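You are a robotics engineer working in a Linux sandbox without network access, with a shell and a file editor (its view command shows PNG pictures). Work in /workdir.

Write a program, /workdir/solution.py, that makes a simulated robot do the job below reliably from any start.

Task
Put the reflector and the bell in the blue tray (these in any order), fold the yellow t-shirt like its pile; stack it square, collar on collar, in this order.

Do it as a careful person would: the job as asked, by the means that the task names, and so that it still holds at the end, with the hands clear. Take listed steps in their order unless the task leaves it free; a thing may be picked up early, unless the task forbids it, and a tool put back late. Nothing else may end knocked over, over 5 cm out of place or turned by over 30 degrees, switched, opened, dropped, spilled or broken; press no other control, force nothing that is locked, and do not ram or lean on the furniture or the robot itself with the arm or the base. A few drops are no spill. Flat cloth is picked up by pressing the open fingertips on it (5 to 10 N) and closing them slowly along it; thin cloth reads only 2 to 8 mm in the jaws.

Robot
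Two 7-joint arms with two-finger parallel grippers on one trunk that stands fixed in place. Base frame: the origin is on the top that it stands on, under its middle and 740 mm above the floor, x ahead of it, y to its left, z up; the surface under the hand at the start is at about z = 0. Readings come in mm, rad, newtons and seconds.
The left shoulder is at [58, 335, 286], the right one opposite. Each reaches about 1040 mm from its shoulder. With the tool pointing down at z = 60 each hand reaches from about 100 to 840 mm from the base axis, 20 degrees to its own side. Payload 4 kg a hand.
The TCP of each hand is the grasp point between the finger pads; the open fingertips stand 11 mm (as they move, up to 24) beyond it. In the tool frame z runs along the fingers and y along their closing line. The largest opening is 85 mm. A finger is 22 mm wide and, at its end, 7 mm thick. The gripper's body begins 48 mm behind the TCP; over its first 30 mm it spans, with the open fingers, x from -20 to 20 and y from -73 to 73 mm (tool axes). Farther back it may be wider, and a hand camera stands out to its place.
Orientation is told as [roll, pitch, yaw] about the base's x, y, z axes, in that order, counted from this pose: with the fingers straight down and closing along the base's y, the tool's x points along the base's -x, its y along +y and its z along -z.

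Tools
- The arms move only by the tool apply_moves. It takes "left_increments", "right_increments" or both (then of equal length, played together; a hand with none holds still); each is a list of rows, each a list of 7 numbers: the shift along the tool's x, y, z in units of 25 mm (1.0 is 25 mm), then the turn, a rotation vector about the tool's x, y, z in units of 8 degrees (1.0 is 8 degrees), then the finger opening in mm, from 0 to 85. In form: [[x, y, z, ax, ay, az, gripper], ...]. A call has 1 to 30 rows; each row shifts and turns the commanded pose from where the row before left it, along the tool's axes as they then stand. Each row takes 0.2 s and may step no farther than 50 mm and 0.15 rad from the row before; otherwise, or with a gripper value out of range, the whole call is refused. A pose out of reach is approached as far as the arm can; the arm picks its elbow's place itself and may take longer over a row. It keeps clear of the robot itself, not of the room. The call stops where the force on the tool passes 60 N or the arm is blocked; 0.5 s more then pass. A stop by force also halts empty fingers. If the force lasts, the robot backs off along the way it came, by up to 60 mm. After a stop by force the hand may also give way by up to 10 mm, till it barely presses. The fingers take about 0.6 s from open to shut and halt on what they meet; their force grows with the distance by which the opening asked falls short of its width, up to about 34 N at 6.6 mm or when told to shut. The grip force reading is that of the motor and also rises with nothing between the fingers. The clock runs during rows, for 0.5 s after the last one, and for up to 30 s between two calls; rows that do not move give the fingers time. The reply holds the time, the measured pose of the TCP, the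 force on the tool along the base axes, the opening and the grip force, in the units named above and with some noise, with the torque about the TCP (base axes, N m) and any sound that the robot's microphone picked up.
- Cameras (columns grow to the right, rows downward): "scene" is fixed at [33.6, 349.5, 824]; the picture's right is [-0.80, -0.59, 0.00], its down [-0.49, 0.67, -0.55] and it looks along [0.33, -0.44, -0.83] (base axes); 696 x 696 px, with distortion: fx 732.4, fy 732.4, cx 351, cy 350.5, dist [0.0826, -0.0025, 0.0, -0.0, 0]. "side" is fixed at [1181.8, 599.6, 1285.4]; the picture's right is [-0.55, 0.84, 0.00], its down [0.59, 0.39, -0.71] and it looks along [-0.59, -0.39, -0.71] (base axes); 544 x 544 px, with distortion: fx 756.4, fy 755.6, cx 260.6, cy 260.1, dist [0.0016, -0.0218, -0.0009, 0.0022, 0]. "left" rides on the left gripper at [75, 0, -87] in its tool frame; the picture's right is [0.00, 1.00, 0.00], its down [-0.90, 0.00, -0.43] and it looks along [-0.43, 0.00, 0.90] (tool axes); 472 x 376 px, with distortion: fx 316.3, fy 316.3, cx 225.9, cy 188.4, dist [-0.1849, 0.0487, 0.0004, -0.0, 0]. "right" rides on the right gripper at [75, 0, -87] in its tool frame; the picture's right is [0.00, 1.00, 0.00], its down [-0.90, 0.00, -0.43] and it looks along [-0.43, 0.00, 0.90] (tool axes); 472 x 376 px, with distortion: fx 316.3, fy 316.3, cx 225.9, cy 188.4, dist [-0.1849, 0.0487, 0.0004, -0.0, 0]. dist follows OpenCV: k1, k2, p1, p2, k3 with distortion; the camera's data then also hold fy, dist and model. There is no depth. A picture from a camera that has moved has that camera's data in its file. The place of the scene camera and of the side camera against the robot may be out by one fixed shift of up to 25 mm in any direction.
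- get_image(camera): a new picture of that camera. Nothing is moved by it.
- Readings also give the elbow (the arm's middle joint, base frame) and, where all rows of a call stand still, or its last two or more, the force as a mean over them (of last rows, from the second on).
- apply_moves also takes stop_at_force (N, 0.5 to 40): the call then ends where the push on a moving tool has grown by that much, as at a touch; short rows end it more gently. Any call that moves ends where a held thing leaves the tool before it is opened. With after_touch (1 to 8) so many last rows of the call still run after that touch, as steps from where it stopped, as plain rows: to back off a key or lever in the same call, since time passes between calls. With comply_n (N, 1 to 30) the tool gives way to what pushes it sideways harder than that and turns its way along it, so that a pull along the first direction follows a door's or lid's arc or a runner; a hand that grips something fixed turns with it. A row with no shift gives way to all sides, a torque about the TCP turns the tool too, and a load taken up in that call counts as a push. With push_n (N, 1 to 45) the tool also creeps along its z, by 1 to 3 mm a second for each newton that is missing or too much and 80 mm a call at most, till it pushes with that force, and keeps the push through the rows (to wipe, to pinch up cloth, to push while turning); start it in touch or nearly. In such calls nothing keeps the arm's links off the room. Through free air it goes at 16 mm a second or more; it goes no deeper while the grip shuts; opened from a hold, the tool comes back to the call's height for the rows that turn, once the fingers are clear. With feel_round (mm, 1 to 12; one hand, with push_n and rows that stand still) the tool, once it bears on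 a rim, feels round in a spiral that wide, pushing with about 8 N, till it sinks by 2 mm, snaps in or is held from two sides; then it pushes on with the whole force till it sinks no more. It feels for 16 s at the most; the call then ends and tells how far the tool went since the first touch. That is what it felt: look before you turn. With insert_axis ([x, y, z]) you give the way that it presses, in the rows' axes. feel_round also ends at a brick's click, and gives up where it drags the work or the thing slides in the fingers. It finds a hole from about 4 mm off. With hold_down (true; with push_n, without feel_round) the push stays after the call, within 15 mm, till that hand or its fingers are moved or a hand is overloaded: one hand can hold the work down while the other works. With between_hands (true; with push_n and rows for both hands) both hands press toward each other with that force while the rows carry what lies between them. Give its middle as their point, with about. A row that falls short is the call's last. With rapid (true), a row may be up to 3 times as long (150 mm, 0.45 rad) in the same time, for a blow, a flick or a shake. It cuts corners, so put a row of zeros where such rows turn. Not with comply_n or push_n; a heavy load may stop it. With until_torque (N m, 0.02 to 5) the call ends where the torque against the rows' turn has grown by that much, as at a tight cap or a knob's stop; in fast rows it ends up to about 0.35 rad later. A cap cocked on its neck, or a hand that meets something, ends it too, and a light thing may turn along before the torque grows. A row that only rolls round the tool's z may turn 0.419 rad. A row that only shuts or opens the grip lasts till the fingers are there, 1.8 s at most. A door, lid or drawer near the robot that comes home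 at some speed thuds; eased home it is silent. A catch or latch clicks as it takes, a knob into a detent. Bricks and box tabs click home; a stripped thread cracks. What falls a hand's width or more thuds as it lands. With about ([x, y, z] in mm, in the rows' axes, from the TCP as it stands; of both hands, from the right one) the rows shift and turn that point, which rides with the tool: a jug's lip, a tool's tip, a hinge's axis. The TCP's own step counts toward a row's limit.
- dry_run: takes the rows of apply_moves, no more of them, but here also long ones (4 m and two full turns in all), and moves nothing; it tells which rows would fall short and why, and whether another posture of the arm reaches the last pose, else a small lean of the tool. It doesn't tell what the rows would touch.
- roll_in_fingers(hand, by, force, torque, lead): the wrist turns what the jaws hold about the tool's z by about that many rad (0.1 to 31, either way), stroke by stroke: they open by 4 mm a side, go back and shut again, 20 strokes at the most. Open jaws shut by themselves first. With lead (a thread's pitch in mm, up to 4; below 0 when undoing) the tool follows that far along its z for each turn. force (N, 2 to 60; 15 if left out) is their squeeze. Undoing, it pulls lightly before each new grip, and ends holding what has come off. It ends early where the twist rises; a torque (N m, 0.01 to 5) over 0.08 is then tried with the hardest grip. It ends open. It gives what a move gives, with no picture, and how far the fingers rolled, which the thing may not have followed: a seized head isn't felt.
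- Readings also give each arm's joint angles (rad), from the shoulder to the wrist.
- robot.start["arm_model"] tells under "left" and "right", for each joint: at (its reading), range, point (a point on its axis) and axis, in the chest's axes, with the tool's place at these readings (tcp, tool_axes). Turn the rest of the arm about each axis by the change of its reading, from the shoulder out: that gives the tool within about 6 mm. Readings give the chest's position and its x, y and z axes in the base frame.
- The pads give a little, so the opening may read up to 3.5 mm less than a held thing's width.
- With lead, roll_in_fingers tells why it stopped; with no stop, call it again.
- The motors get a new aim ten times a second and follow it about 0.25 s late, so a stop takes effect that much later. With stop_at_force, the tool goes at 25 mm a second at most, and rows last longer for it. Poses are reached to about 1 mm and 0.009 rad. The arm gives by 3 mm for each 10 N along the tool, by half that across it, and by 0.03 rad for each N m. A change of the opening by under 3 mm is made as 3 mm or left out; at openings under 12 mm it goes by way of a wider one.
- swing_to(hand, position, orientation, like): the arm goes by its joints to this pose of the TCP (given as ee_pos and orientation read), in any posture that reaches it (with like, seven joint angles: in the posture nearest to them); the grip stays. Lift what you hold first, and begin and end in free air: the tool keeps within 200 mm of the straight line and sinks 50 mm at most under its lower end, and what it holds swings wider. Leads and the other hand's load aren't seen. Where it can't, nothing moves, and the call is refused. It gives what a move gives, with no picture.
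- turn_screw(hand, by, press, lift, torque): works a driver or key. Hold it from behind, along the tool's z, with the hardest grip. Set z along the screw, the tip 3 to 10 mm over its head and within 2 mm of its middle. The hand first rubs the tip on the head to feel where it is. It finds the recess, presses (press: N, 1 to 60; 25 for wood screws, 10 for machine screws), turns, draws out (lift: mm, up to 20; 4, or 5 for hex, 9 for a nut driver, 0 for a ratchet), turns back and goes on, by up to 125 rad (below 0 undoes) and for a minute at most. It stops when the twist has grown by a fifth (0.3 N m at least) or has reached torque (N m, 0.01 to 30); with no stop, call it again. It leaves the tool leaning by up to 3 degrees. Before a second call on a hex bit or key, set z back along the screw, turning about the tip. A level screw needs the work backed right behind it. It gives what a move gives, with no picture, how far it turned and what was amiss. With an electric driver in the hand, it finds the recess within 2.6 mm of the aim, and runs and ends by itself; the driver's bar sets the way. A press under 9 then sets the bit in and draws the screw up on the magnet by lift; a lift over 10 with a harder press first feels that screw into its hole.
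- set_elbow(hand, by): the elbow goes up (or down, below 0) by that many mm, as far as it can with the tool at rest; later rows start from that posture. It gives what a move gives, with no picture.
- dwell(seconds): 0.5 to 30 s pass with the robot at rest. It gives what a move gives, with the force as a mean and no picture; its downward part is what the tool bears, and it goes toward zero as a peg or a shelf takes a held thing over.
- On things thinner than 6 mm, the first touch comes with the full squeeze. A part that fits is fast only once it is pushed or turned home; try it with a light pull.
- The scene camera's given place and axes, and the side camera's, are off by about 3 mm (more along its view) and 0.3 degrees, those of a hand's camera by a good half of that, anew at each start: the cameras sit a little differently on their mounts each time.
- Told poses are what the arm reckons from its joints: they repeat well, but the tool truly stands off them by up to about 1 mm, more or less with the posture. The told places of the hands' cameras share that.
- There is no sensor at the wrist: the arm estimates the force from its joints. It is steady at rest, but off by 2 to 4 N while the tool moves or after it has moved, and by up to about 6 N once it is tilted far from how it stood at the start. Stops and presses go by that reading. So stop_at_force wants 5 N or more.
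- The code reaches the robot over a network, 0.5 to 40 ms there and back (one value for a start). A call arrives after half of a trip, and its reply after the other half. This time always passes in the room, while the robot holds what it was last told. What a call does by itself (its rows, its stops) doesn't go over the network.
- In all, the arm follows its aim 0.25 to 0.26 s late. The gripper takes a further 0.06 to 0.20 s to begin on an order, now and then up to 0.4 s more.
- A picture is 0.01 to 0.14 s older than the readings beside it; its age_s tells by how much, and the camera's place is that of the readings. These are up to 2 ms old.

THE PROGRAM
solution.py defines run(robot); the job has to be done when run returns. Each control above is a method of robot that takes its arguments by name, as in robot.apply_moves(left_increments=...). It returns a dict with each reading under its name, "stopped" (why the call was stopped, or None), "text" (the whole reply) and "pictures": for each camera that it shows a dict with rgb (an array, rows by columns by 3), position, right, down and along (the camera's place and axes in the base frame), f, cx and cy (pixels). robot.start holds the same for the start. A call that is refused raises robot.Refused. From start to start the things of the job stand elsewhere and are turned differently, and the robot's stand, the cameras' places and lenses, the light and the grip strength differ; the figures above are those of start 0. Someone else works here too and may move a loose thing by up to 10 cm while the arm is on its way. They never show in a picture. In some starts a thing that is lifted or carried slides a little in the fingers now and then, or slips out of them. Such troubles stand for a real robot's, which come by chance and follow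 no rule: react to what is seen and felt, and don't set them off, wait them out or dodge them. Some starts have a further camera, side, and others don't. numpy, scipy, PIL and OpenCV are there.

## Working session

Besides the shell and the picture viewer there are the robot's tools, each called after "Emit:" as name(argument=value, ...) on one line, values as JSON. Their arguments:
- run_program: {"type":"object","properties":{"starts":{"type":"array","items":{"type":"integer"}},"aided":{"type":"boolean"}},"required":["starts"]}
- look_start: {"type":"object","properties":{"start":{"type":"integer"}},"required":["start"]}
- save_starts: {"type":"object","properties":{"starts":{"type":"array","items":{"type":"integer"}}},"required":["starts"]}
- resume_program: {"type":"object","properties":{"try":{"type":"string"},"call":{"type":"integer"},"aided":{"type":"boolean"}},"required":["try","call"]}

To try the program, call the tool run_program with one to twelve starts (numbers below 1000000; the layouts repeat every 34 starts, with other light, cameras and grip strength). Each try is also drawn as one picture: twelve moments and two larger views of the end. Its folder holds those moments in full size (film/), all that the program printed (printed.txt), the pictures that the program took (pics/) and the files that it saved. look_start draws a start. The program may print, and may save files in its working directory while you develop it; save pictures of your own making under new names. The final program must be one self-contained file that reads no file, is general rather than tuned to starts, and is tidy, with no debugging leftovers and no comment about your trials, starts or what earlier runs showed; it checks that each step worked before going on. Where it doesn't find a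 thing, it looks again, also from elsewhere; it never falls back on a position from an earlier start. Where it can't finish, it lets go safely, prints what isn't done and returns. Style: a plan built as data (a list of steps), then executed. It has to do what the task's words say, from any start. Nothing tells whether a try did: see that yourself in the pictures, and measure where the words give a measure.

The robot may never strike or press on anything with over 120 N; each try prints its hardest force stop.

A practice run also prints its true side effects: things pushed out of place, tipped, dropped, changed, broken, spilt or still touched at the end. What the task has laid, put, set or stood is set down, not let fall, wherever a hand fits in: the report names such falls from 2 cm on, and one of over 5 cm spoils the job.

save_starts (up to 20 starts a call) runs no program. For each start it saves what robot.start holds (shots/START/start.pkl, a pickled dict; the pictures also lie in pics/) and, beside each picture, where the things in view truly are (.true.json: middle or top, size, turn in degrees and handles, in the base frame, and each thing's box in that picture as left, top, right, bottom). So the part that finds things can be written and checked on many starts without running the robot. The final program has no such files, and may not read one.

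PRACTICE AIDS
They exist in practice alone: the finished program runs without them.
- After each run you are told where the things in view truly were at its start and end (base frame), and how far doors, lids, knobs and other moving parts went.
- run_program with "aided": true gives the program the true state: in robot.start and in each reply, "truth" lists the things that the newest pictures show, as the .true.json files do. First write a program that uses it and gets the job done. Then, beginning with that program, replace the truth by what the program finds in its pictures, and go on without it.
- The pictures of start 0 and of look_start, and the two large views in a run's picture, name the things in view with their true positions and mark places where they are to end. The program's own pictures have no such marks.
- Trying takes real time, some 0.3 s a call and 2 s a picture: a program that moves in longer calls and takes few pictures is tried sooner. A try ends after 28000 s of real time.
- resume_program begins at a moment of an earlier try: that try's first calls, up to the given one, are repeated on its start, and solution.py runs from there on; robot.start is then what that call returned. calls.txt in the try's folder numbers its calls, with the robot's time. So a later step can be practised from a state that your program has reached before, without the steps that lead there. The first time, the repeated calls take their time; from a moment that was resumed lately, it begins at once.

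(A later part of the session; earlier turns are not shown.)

View /workdir/view/side0.jpg

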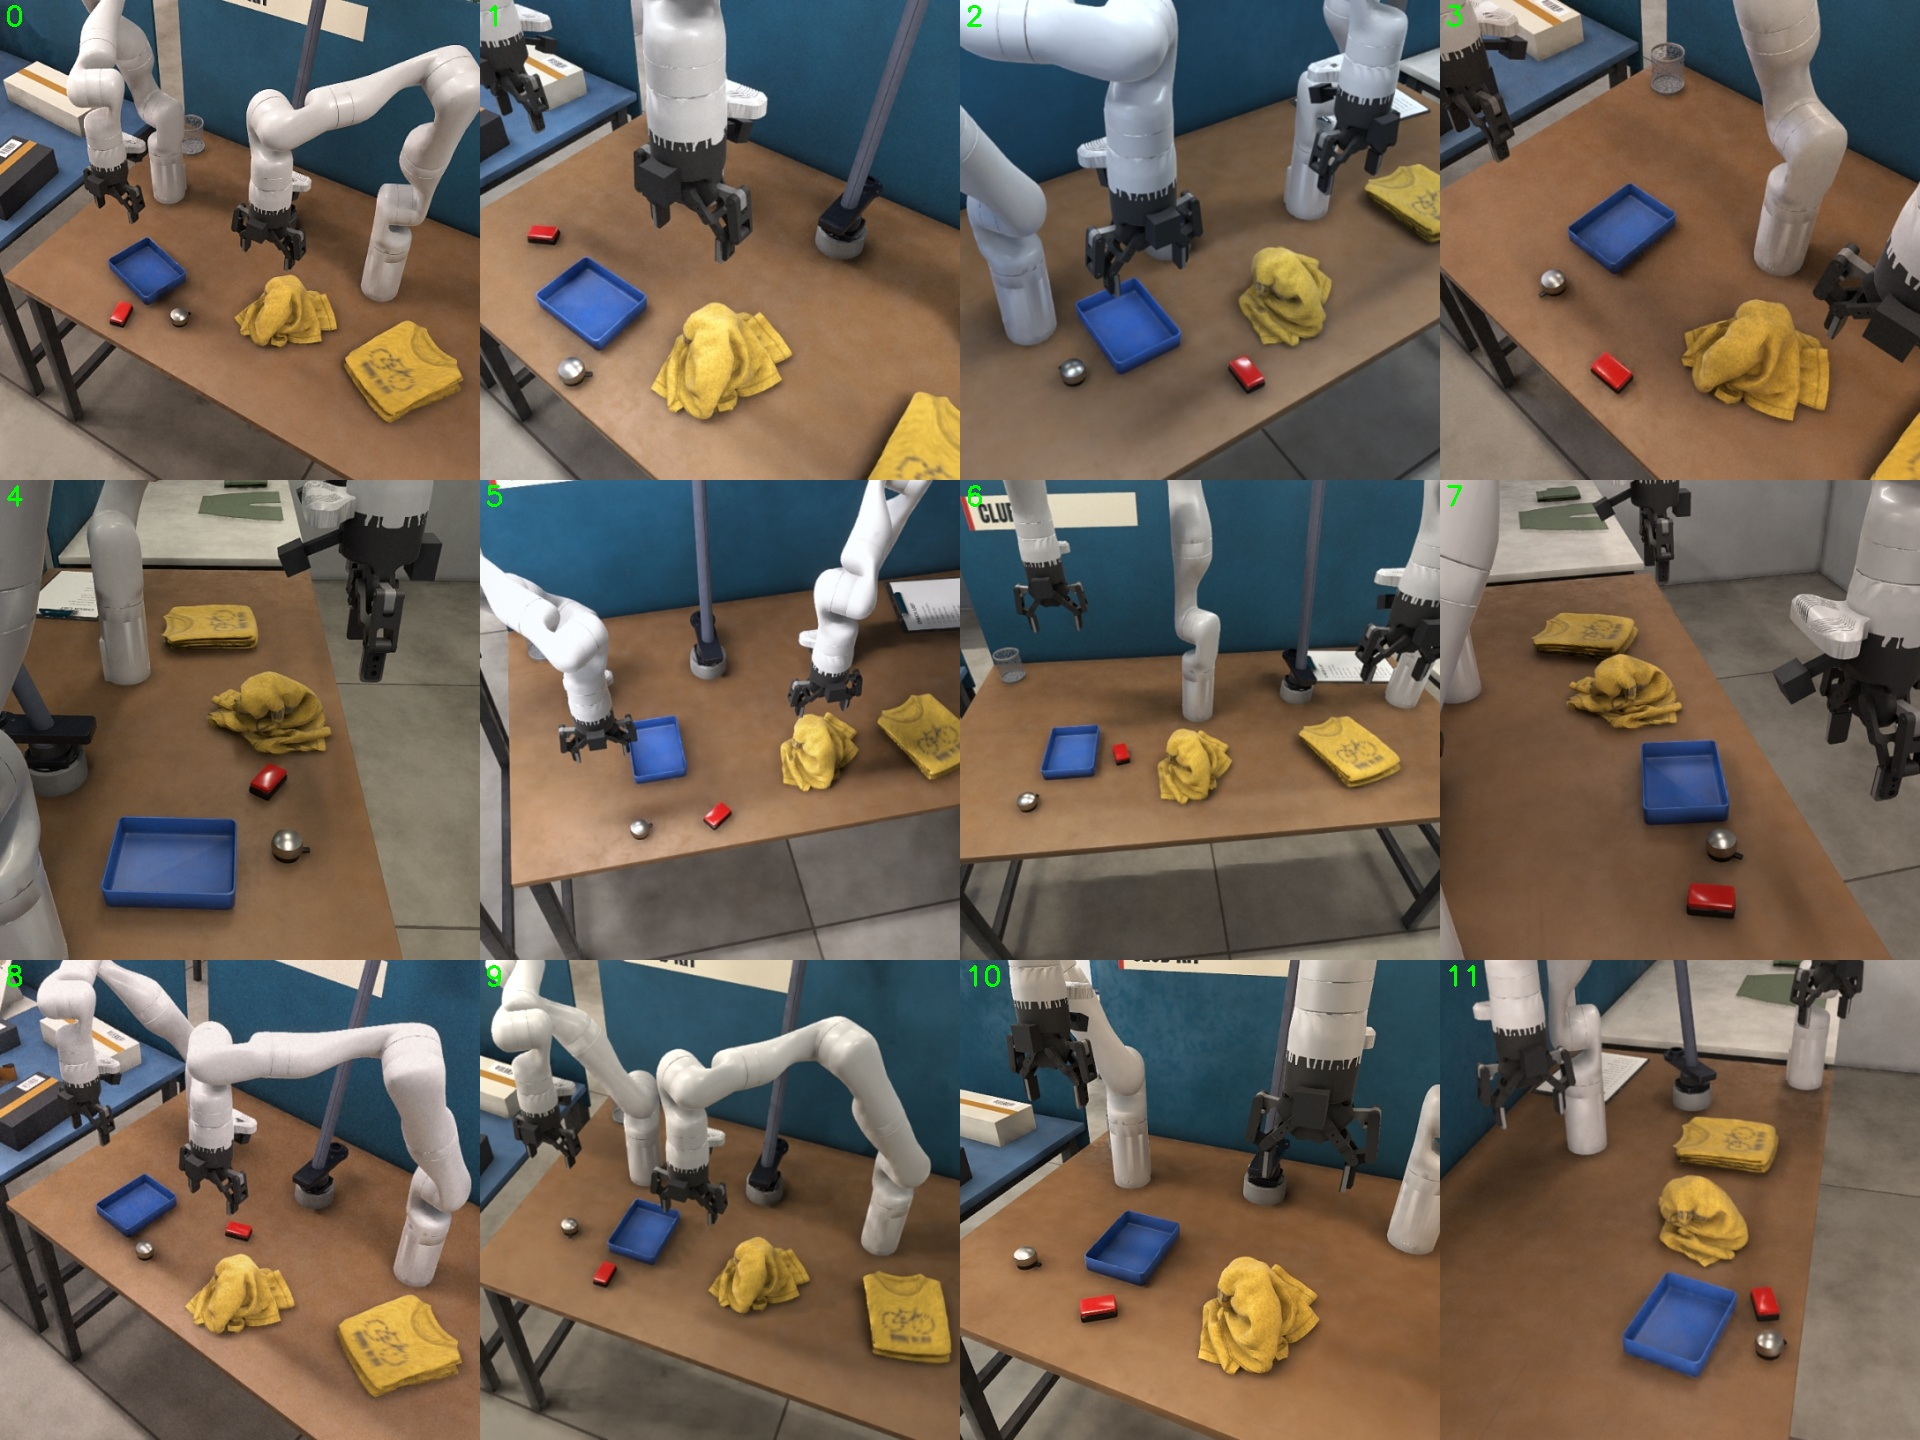

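View /workdir/view/side1.jpg

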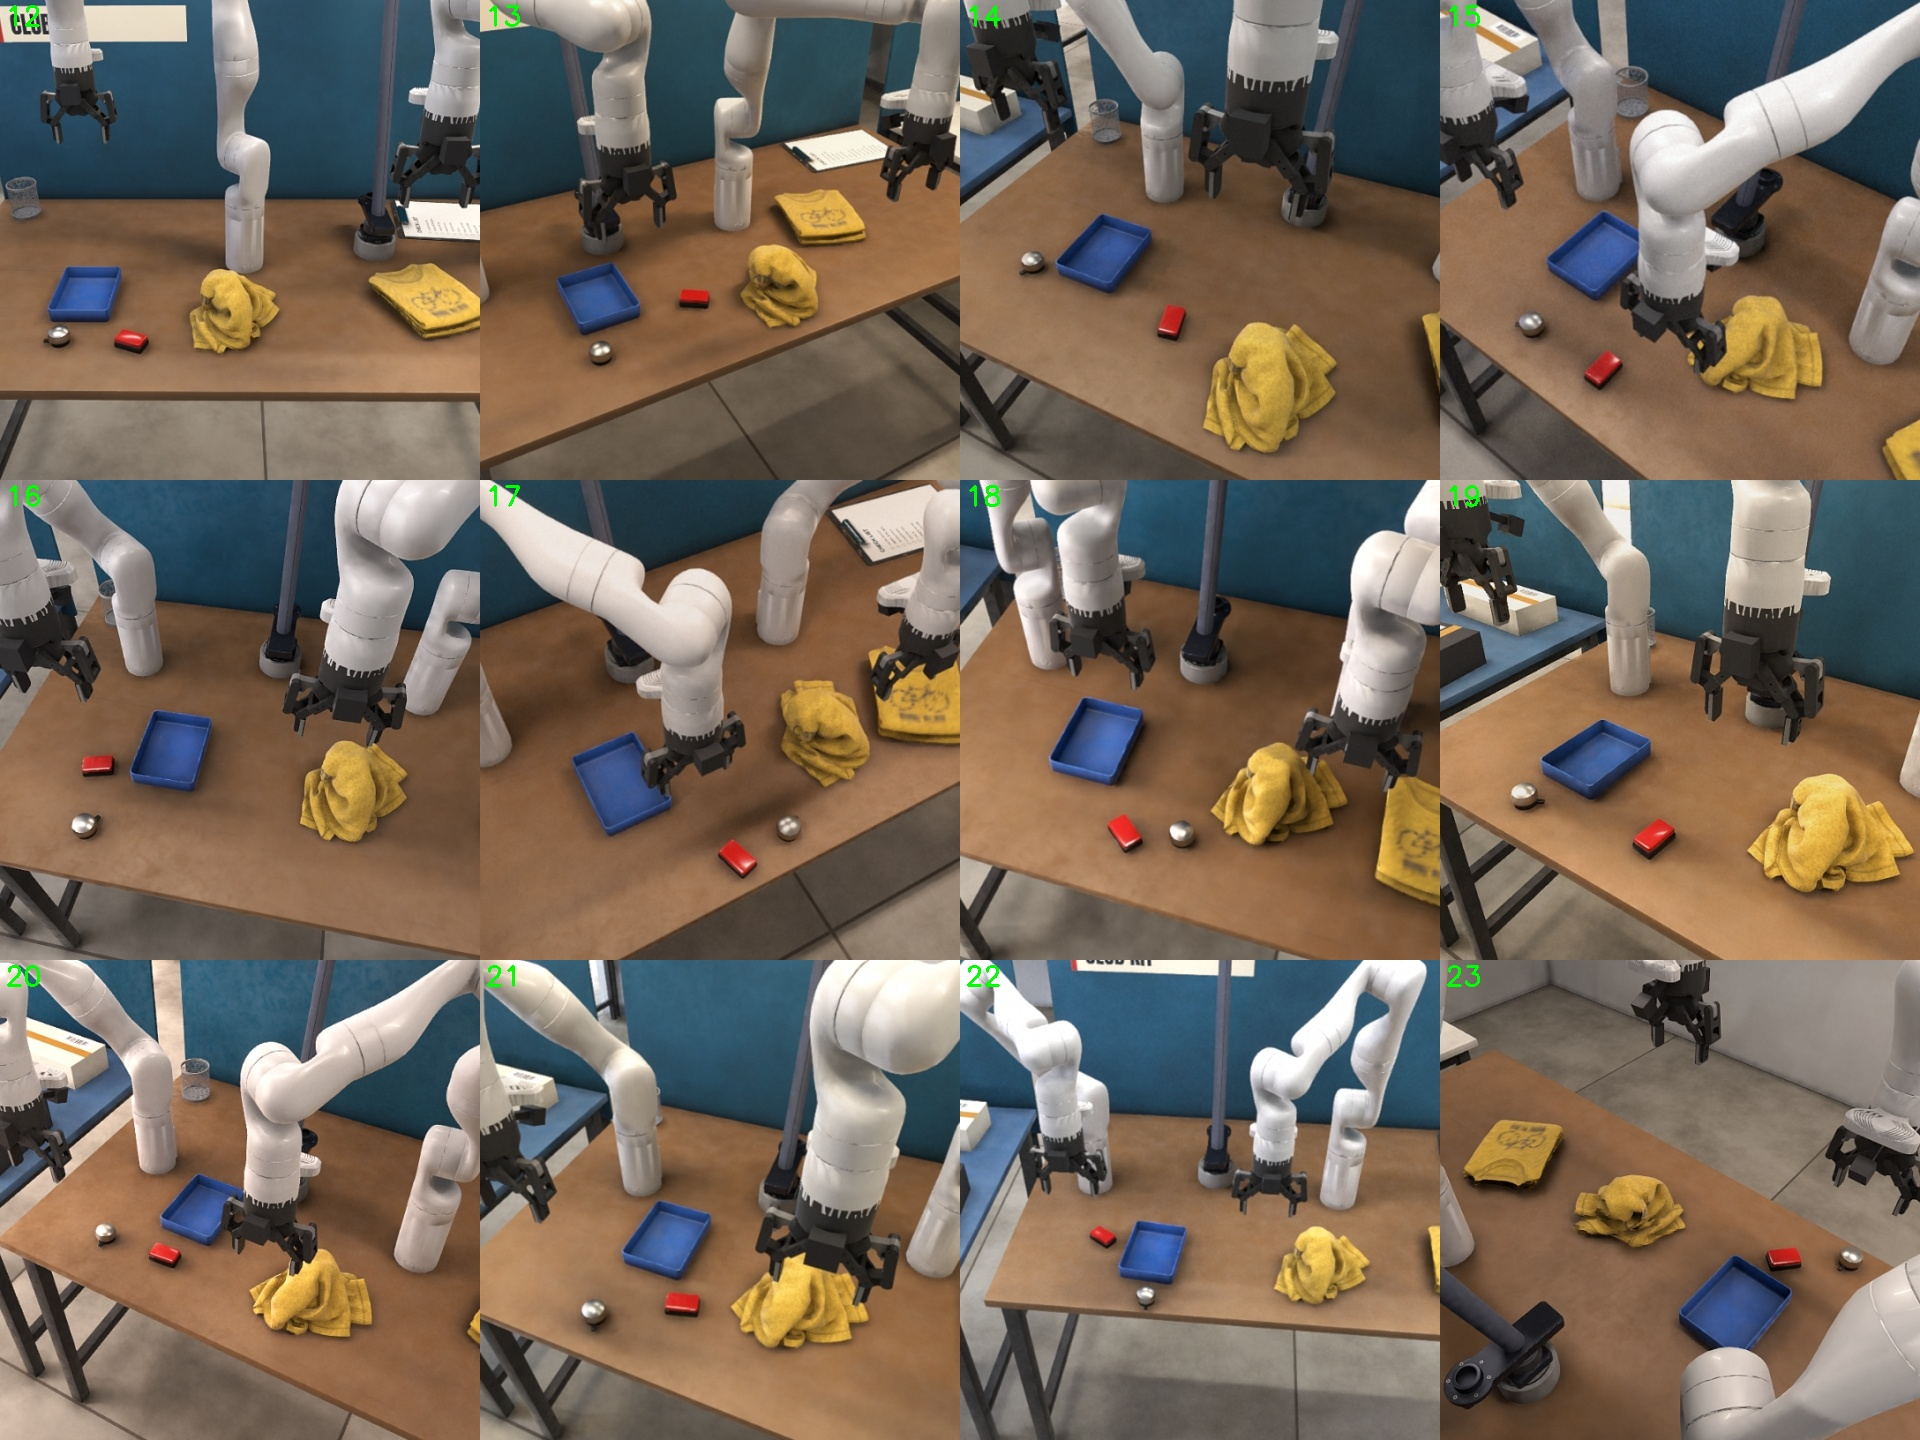

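View /workdir/view/side2.jpg

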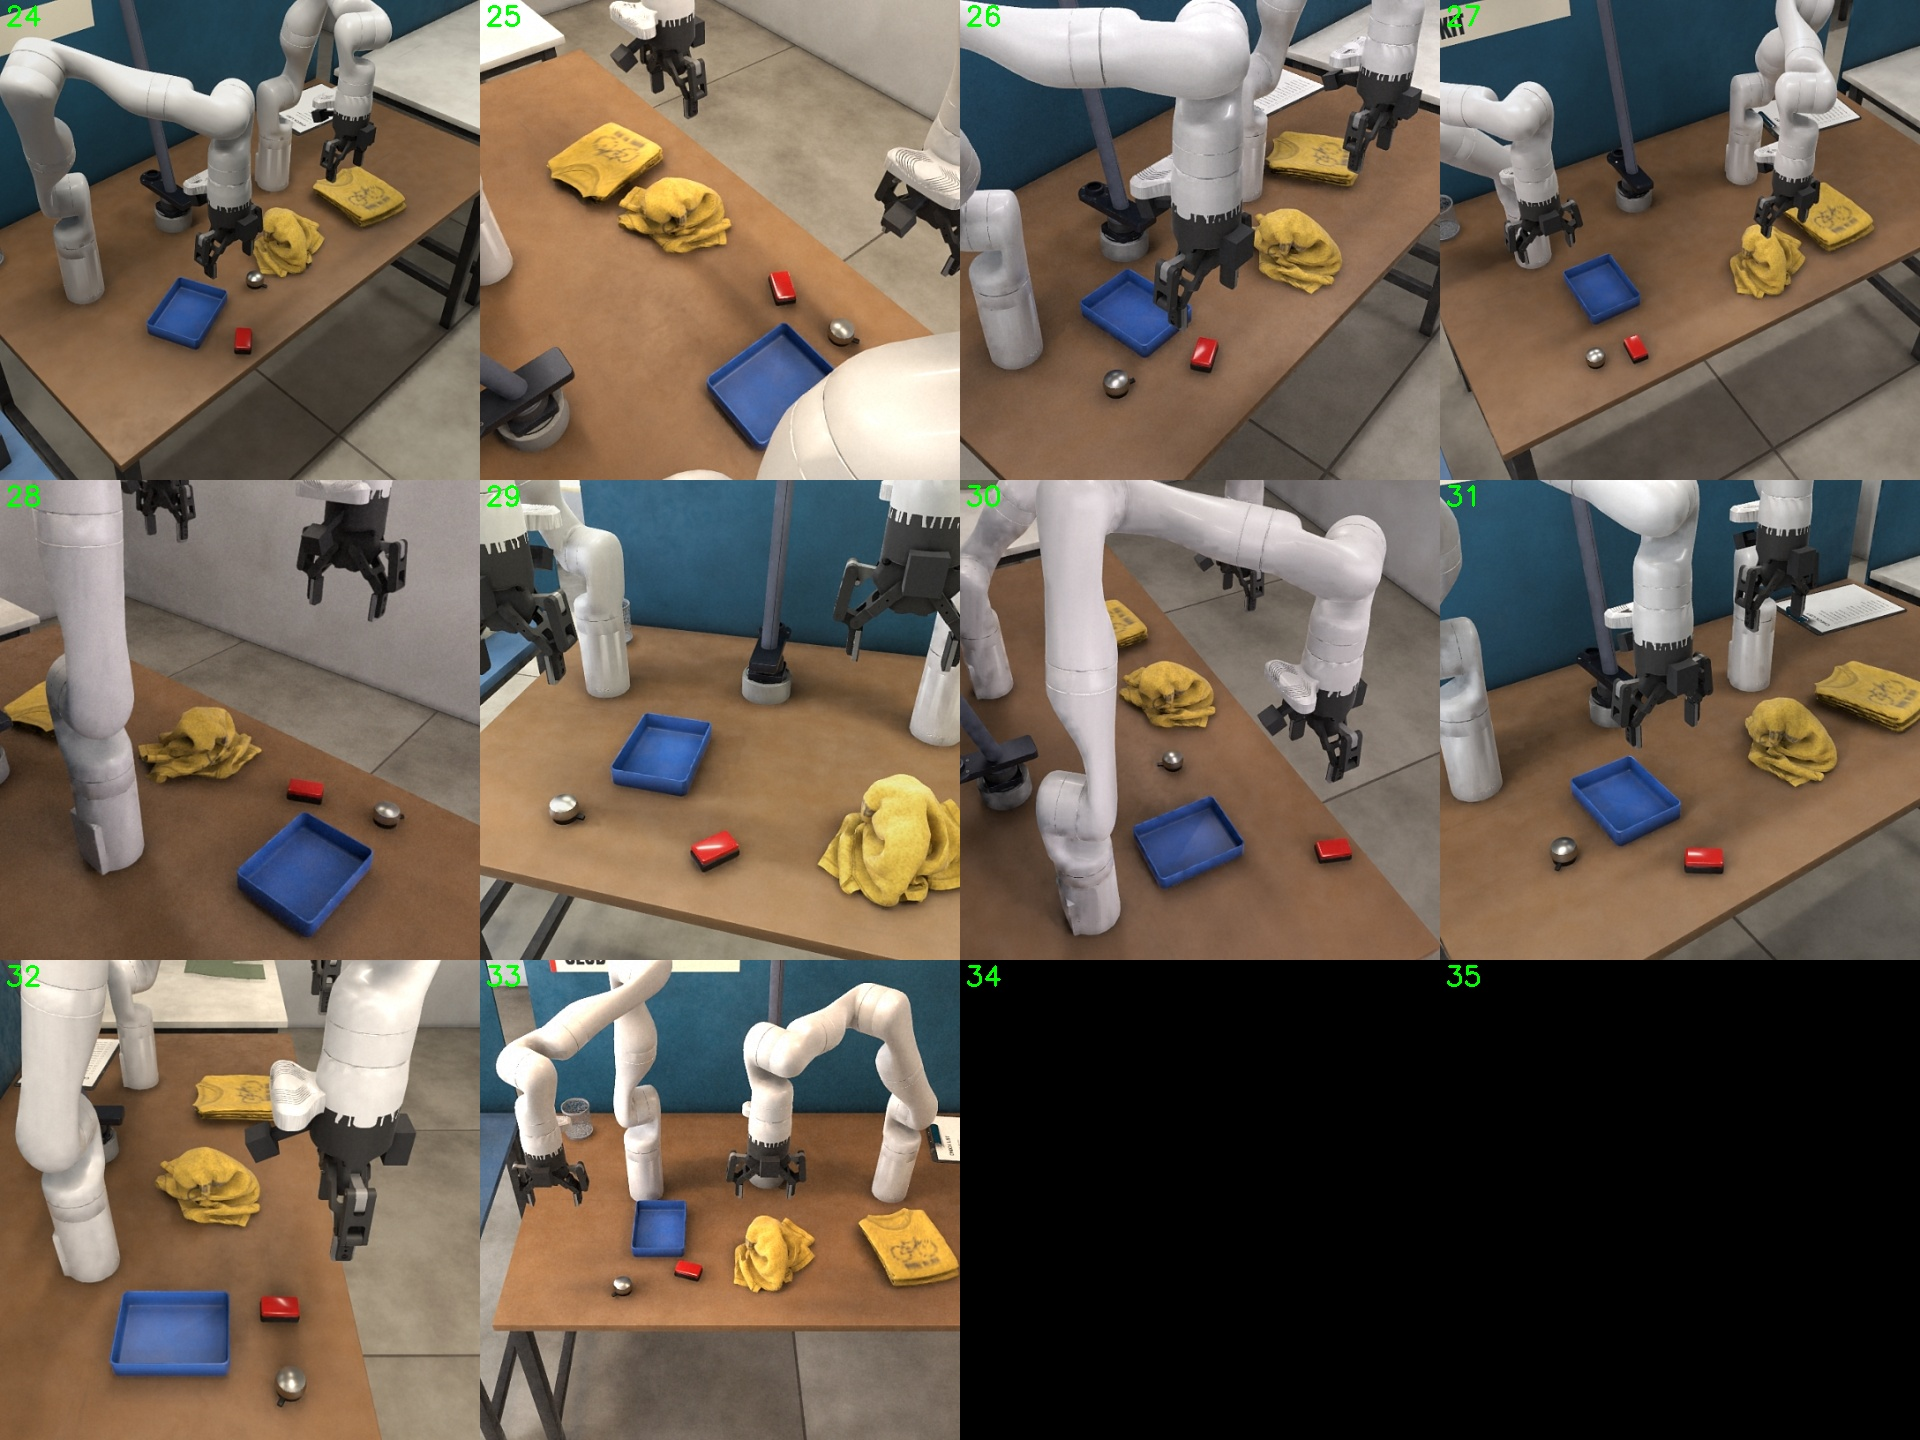

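View /workdir/view/scene0.jpg

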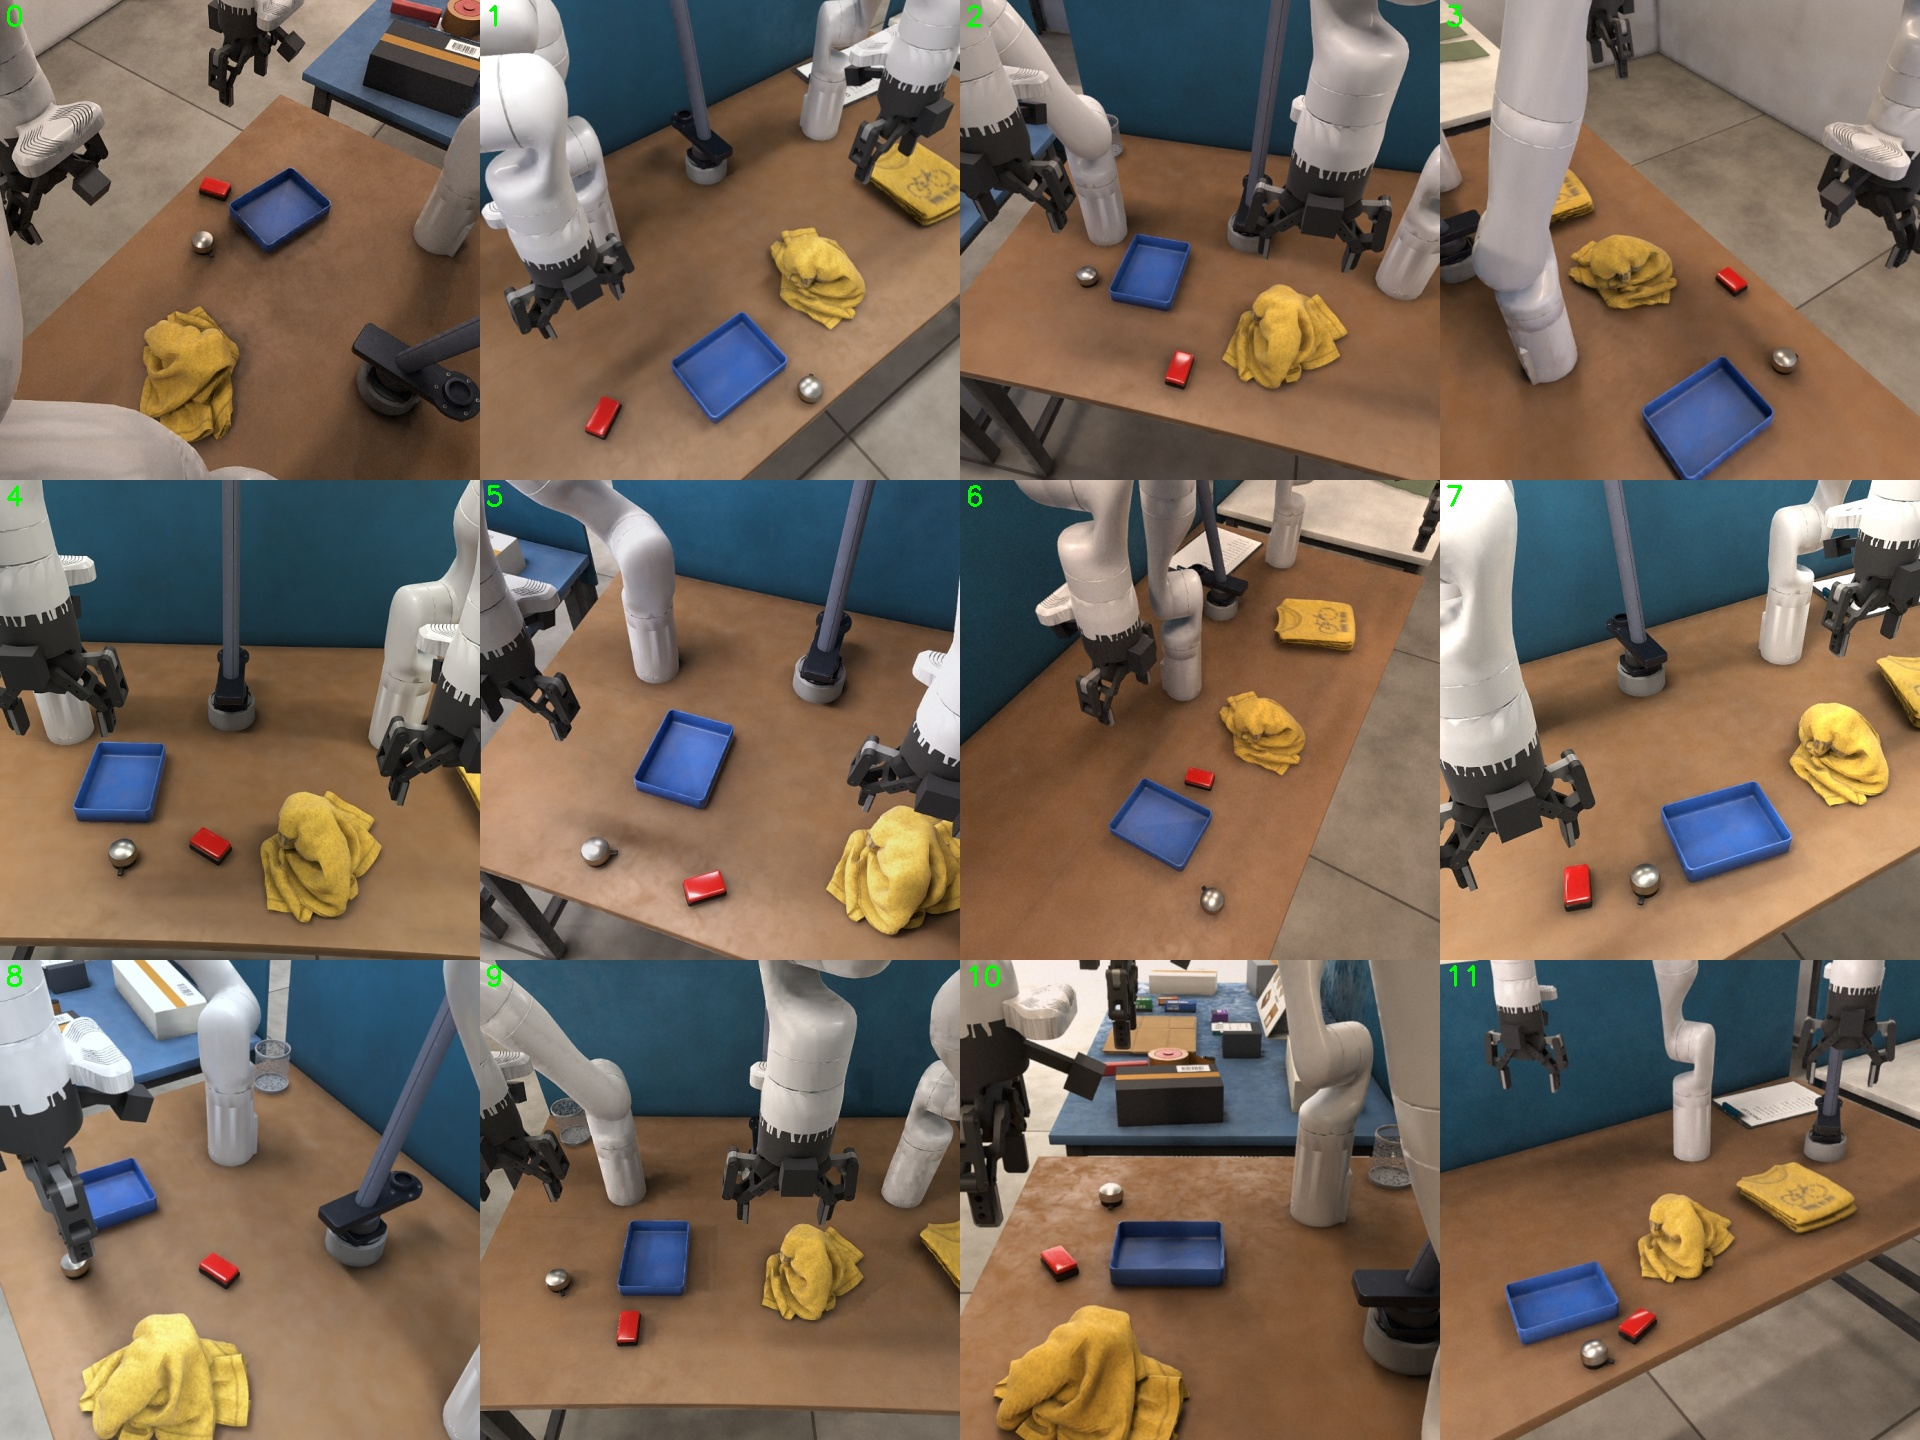

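```bash
cd /workdir; cat > dev/base0.py <<'E'
import time, pickle, os
import numpy as np, cv2
from scipy.spatial.transform import Rotation as Rot
R0 = np.diag([-1.0, 1.0, -1.0])
def rpy(r=0,p=0,y=0):
    return Rot.from_euler('xyz',[r,p,y]).as_matrix() @ R0
class Bot:
    def __init__(s, robot):
        s.r=robot; s.last=robot.start; s.n=0
        s.grip={h: min(85.,robot.start[h+'_gripper_width']) for h in ('left','right')}
        s.cmd={h:s.pose(h) for h in ('left','right')}
    def pose(s,h):
        return np.array(s.last[h+'_ee_pos']), rpy(*s.last[h+'_orientation'])
    def rows(s,h,p,R,g,n):
        p0,Ra=s.pose(h)
        p=np.array(p,float); rv=Rot.from_matrix(Ra.T@R).as_rotvec()/n
        out=[];Rc=Ra
        for i in range(n):
            d=Rc.T@(p-p0)/n
            out.append([*map(float,d/25),*map(float,np.degrees(rv)/8),float(g)])
            Rc=Rc@Rot.from_rotvec(rv).as_matrix()
        return out
    def go(s,step=40,n=1,tail=0,kw={},**t):
        for h,(p,R,g) in t.items():
            p0,Ra=s.pose(h)
            n=max(n,int(np.ceil(np.linalg.norm(np.array(p)-p0)/step)),int(np.ceil(Rot.from_matrix(Ra.T@R).magnitude()/0.14)))
        rows={h+'_increments':s.rows(h,p,R,g,n)+[[0,0,0,0,0,0,float(g)]]*tail for h,(p,R,g) in t.items()}
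        for i in range(0,n+tail,30):
            t0=time.time()
            s.last=s.r.apply_moves(**{k:v[i:i+30] for k,v in rows.items()},**kw)
            L=s.last
            print('go',n,'t',L['time'],'real %.1f'%(time.time()-t0),L['stopped'],[(h,L[h+'_ee_pos'],L[h+'_orientation'],L[h+'_ft_force'],L[h+'_gripper_width']) for h in t],list(L.get('pictures',{})))
            if L['stopped']: break
        return s.last
    def snap(s,cam,name):
        t0=time.time()
        L=s.r.get_image(camera=cam)
        pickle.dump(L,open(f'{name}.pkl','wb'))
        print('snap',name,'real %.1f'%(time.time()-t0),L.get('time'))
        return L
E
cat > dev/e1.py <<'E'
def run(robot):
    print(os.getcwd(), os.listdir('.'), os.path.exists('/workdir/dev'), os.cpu_count())
    b=Bot(robot)
    print([m for m in dir(robot) if not m.startswith('_')])
    L=b.go(right=([350,-300,350],rpy(),85),left=([330,180,260],rpy(0,0.44,0),85))
    print(L['text']); print(L.keys())
    L=b.snap('left','top'); print(L['text']); print(L.get('truth'))
    b.go(left=([330,180,160],rpy(0,0.44,0),85)); b.snap('left','top2')
    b.go(left=([340,520,220],rpy(0,0.44,0),85)); b.snap('left','pile')
    b.go(left=([400,330,560],rpy(0,0.44,0),85)); b.snap('left','high')
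    b.go(left=([275,180,200],rpy(),85))
    b.go(left=([275,180,60],rpy(),85))
    b.go(left=([275,180,60],rpy(),0),n=4)
    b.go(left=([330,180,600],rpy(),0))
    b.snap('scene','h1'); b.snap('side','h2')
E
cat dev/base0.py dev/e1.py > solution.py
```

```text
(no output)
```

Emit:
run_program(starts=[0], aided=true)

```text
start 0: the program ran to its end; ended at 18 s after 14 calls; force stops 0; side effects: club tee is still touched; picture: runs/003_start0/film.png
truly, at the start (base frame, mm): reflector middle [486.0, -156.0, 12.0], turned 15.0 degrees; club tray top [343.0, -188.0, 4.0], turned -16.0 degrees; bell middle [414.0, -30.0, 18.0], turned 163.0 degrees; yellow t-shirt middle [275.0, 180.0, 32.0], its own corners (two of the hem, then the upper outer ends) [[363.0, 180.0, 2.0], [289.0, 175.0, 2.0], [238.0, 282.0, 1.0], [326.0, 99.0, 1.0]], the middle of its top edge [190.0, 211.0, 2.0], 21% lying open; blue tray middle [343.0, -188.0, 18.0], turned -16.0 degrees
truly, at the end (base frame, mm): reflector middle [486.0, -156.0, 12.0], turned 15.0 degrees; club tray top [343.0, -188.0, 4.0], turned -16.0 degrees; bell middle [414.0, -30.0, 18.0], turned 163.0 degrees; yellow t-shirt middle [330.0, 182.0, 466.0], its own corners (two of the hem, then the upper outer ends) [[386.0, 225.0, 394.0], [355.0, 184.0, 444.0], [277.0, 230.0, 407.0], [410.0, 173.0, 308.0]], the middle of its top edge [239.0, 167.0, 391.0], 13% lying open; blue tray middle [343.0, -188.0, 18.0], turned -16.0 degrees
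text', 'time', 'left_ee_pos', 'left_orientation', 'left_ft_force', 'left_torque', 'left_gripper_width', 'left_grasp_force', 'left_joint angles', 'left_elbow', 'right_ee_pos', 'right_orientation', 'right_ft_force', 'right_torque', 'right_gripper_width', 'right_grasp_force', 'right_joint angles', 'right_elbow', "left joints allow a turn about the tool's z of", "right joints allow a turn about the tool's z of", 'chest position', 'chest axes', 'truth', 'pictures'])
snap top real 0.8 None
taken
[{'name': 'reflector', 'centre': [486.0, -156.0, 12.0], 'size': [62.0, 38.0, 24.0], 'yaw': 15.0, 'tilt': 0, 'foot_top_z': [0.0, 24.0]}, {'name': 'club tray', 'top': [343.0, -188.0, 4.0], 'size': [124.0, 164.0], 'yaw': -16.0}, {'name': 'bell', 'centre': [414.0, -30.0, 18.0], 'size': [56.0, 44.0, 35.0], 'yaw': 163.0, 'tilt': 0, 'foot_top_z': [0.0, 35.0]}, {'name': 'yellow t-shirt', 'centre': [275.0, 180.0, 32.0], 'corners': [[168.0, 212.0, 2.0], [340.0, 75.0, 3.0], [381.0, 169.0, 10.0], [240.0, 300.0, 11.0]], 'top_z': 110.0, 'own_corners': [[363.0, 180.0, 2.0], [289.0, 175.0, 2.0], [238.0, 282.0, 1.0], [326.0, 99.0, 1.0]], 'lies_open': 0.21, 'neck': [190.0, 211.0, 2.0]}, {'name': 'blue tray', 'centre': [343.0, -188.0, 18.0], 'size': [130.0, 170.0, 35.0], 'yaw': -16.0, 'tilt': 0, 'foot_top_z': [0.0, 35.0]}, {'name': 'folded yellow t-shirt', 'centre': [262.0, 476.0, 31.0], 'size': [189.0, 229.0, 21.0], 'yaw': 63.0, 'tilt': 0, 'foot_top_z': [21.0, 42.0]}, {'name': 'folded yellow t-shirt', 'centre': [269.0, 478.0, 10.0], 'size': [189.0, 229.0, 21.0], 'yaw': 60.0, 'tilt': 0, 'foot_top_z': [-2.0, 22.0]}]
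go 3 t 3.8 real 1.2 None [('left', [329.6, 179.8, 160.0], [0.004, 0.443, 0.0], [-0.4, 0.0, -1.1], 85.2)] []
snap top2 real 0.8 None
go 9 t 6.2 real 1.7 None [('left', [338.8, 520.8, 218.2], [-0.011, 0.436, -0.004], [1.4, -0.5, -0.5], 85.2)] []
snap pile real 1.2 None
go 10 t 8.3 real 1.7 None [('left', [372.9, 410.2, 414.6], [-0.003, 0.407, 0.007], [0.6, -0.3, -3.7], 85.2)] []
snap high real 0.9 None
go 9 t 10.9 real 1.8 None [('left', [273.7, 180.6, 199.6], [0.0, -0.006, 0.0], [0.4, -0.6, -0.8], 85.2)] []
go 4 t 12.2 real 4.1 None [('left', [275.1, 179.5, 60.9], [-0.002, 0.005, -0.005], [-0.3, -1.1, -1.0], 85.2)] []
go 4 t 13.5 real 10.1 None [('left', [275.1, 180.4, 59.5], [0.004, -0.002, 0.004], [0.1, 0.2, 0.9], 14.0)] []
go 14 t 17.5 real 31.1 None [('left', [324.7, 181.2, 541.7], [-0.002, 0.0, 0.003], [-0.1, -0.3, -0.5], 9.2)] []
snap h1 real 2.3 None
snap h2 real 1.3 None
```

```bash
cd /workdir; ls -R runs/003_start0; cat runs/003_start0/printed.txt | head -40; cat runs/003_start0/calls.txt | cut -c1-200
```

```text
runs/003_start0:
calls.txt
film
film.png
h1.pkl
h2.pkl
high.pkl
pics
pile.pkl
printed.txt
solution.py
top.pkl
top2.pkl

runs/003_start0/film:
00_0s.png
01_0s.png
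02_6s.png
03_6s.png
04_12s.png
05_12s.png
06_17s.png
07_17s.png
08_17s.png
09_17s.png
10_18s.png
11_18s.png

runs/003_start0/pics:
000_left.json
000_left.png
000_right.json
000_right.png
000_scene.json
000_scene.png
000_side.json
000_side.png
002_left.json
002_left.png
004_left.json
004_left.png
007_left.json
007_left.png
009_left.json
009_left.png
016_scene.json
016_scene.png
017_side.json
017_side.png
/workdir/runs/003_start0 ['.link', 'solution.py', 'printed.txt', 'pics'] True 2
['Refused', 'start']
go 4 t 2.7 real 2.1 None [('right', [349.9, -300.1, 349.9], [0.002, -0.002, 0.0], [1.3, 2.7, -0.9], 85.2), ('left', [330.3, 179.5, 259.8], [0.002, 0.442, 0.0], [0.3, -0.6, -0.3], 85.2)] []
time: 2.7
left_ee_pos: [330.3, 179.5, 259.8]
left_orientation: [0.002, 0.442, 0.0]
left_ft_force: [0.3, -0.6, -0.3]
left_torque: [0.05, -0.34, 0.13]
left_gripper_width: 85.2
left_grasp_force: 0.0
left_joint angles: [-0.326, 0.592, -1.086, 1.648, 0.216, 1.539, 2.328]
left_elbow: [275.1, 412.1, 637.9]
right_ee_pos: [349.9, -300.1, 349.9]
right_orientation: [0.002, -0.002, 0.0]
right_ft_force: [1.3, 2.7, -0.9]
right_torque: [-0.35, 0.18, -0.01]
right_gripper_width: 85.2
right_grasp_force: 0.0
right_joint angles: [-0.211, -0.042, -0.291, 1.761, -0.014, 1.419, 3.063]
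right_elbow: [40.0, -331.1, 705.9]
left joints allow a turn about the tool's z of: [1.571, -6.109]
right joints allow a turn about the tool's z of: [6.109, 0.0]
chest position: [-0.0, 0.1, 285.6]
chest axes: [[1.0, 0.0, 0.0], [0.0, 1.0, 0.0], [0.0, 0.0, 1.0]]
dict_keys(['stopped', 'text', 'time', 'left_ee_pos', 'left_orientation', 'left_ft_force', 'left_torque', 'left_gripper_width', 'left_grasp_force', 'left_joint angles', 'left_elbow', 'right_ee_pos', 'right_orientation', 'right_ft_force', 'right_torque', 'right_gripper_width', 'right_grasp_force', 'right_joint angles', 'right_elbow', "left joints allow a turn about the tool's z of", "right joints allow a turn about the tool's z of", 'chest position', 'chest axes', 'truth', 'pictures'])
snap top real 0.8 None
taken
[{'name': 'reflector', 'centre': [486.0, -156.0, 12.0], 'size': [62.0, 38.0, 24.0], 'yaw': 15.0, 'tilt': 0, 'foot_top_z': [0.0, 24.0]}, {'name': 'club tray', 'top': [343.0, -188.0, 4.0], 'size': [124.0, 164.0], 'yaw': -16.0}, {'name': 'bell', 'centre': [414.0, -30.0, 18.0], 'size': [56.0, 44.0, 35.0], 'yaw': 163.0, 'tilt': 0, 'foot_top_z': [0.0, 35.0]}, {'name': 'yellow t-shirt', 'centre': [275.0, 180.0, 32.0], 'corners': [[168.0, 212.0, 2.0], [340.0, 75.0, 3.0], [381.0, 169.0, 10.0], [240.0, 300.0, 11.0]], 'top_z': 110.0, 'own_corners': [[363.0, 180.0, 2.0], [289.0, 175.0, 2.0], [238.0, 282.0, 1.0], [326.0, 99.0, 1.0]], 'lies_open': 0.21, 'neck': [190.0, 211.0, 2.0]}, {'name': 'blue tray', 'centre': [343.0, -188.0, 18.0], 'size': [130.0, 170.0, 35.0], 'yaw': -16.0, 'tilt': 0, 'foot_top_z': [0.0, 35.0]}, {'name': 'folded yellow t-shirt', 'centre': [262.0, 476.0, 31.0], 'size': [189.0, 229.0, 21.0], 'yaw': 63.0, 'tilt': 0, 'foot_top_z': [21.0, 42.0]}, {'name': 'folded yellow t-shirt', 'centre': [269.0, 478.0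, 10.0], 'size': [189.0, 229.0, 21.0], 'yaw': 60.0, 'tilt': 0, 'foot_top_z': [-2.0, 22.0]}]
go 3 t 3.8 real 1.2 None [('left', [329.6, 179.8, 160.0], [0.004, 0.443, 0.0], [-0.4, 0.0, -1.1], 85.2)] []
snap top2 real 0.8 None
go 9 t 6.2 real 1.7 None [('left', [338.8, 520.8, 218.2], [-0.011, 0.436, -0.004], [1.4, -0.5, -0.5], 85.2)] []
snap pile real 1.2 None
go 10 t 8.3 real 1.7 None [('left', [372.9, 410.2, 414.6], [-0.003, 0.407, 0.007], [0.6, -0.3, -3.7], 85.2)] []
snap high real 0.9 None
go 9 t 10.9 real 1.8 None [('left', [273.7, 180.6, 199.6], [0.0, -0.006, 0.0], [0.4, -0.6, -0.8], 85.2)] []
go 4 t 12.2 real 4.1 None [('left', [275.1, 179.5, 60.9], [-0.002, 0.005, -0.005], [-0.3, -1.1, -1.0], 85.2)] []
go 4 t 13.5 real 10.1 None [('left', [275.1, 180.4, 59.5], [0.004, -0.002, 0.004], [0.1, 0.2, 0.9], 14.0)] []
go 14 t 17.5 real 31.1 None [('left', [324.7, 181.2, 541.7], [-0.002, 0.0, 0.003], [-0.1, -0.3, -0.5], 9.2)] []
snap h1 real 2.3 None
snap h2 real 1.3 None
1 2.7 s apply_moves
2 2.7 s get_image
3 3.8 s apply_moves
4 3.9 s get_image
5 6.2 s apply_moves
6 6.2 s get_image
7 8.3 s apply_moves
8 8.3 s get_image
9 10.9 s apply_moves
10 12.2 s apply_moves
11 13.5 s apply_moves
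12 17.5 s apply_moves
13 17.5 s get_image
14 17.5 s get_image
```

View /workdir/runs/003_start0/film.png

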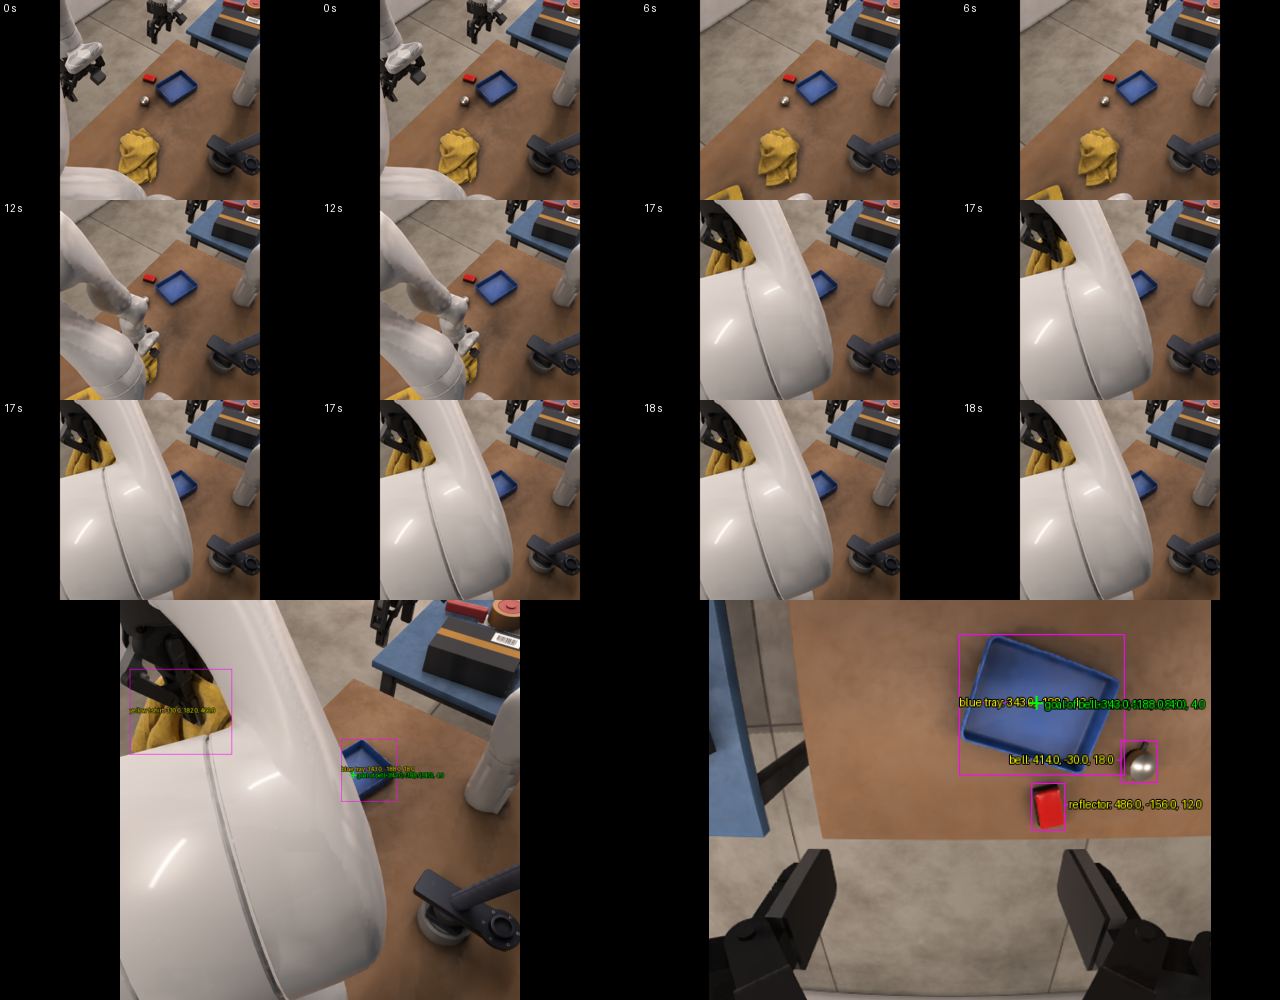

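```bash
cd /workdir; cat > dev/mont.py <<'E'
import sys, cv2, numpy as np
def mont(files,out,cols=2,w=800,h=None):
    ims=[]
    for f in files:
        im=cv2.imread(f) if isinstance(f,str) else f
        hh=h or int(w*0.8)
        s=min(w/im.shape[1],hh/im.shape[0])
        im=cv2.resize(im,None,fx=s,fy=s,interpolation=cv2.INTER_CUBIC if s>1 else cv2.INTER_AREA)
        c=np.zeros((hh,w,3),np.uint8); c[:im.shape[0],:im.shape[1]]=im[:hh,:w]
        if isinstance(f,str): cv2.putText(c,f.split('/')[-1][:-4],(4,16),0,0.55,(0,255,0),1)
        ims.append(c)
    while len(ims)%cols: ims.append(ims[0]*0)
    cv2.imwrite(out,np.vstack([np.hstack(ims[i:i+cols]) for i in range(0,len(ims),cols)]))
if __name__=='__main__':
    mont(sys.argv[3:],'/workdir/view/m.jpg',int(sys.argv[1]),int(sys.argv[2]))
E
R=runs/003_start0/pics; python3 dev/mont.py 2 900 $R/002_left.png $R/004_left.png $R/007_left.png $R/017_side.png
```

```text
(no output)
```

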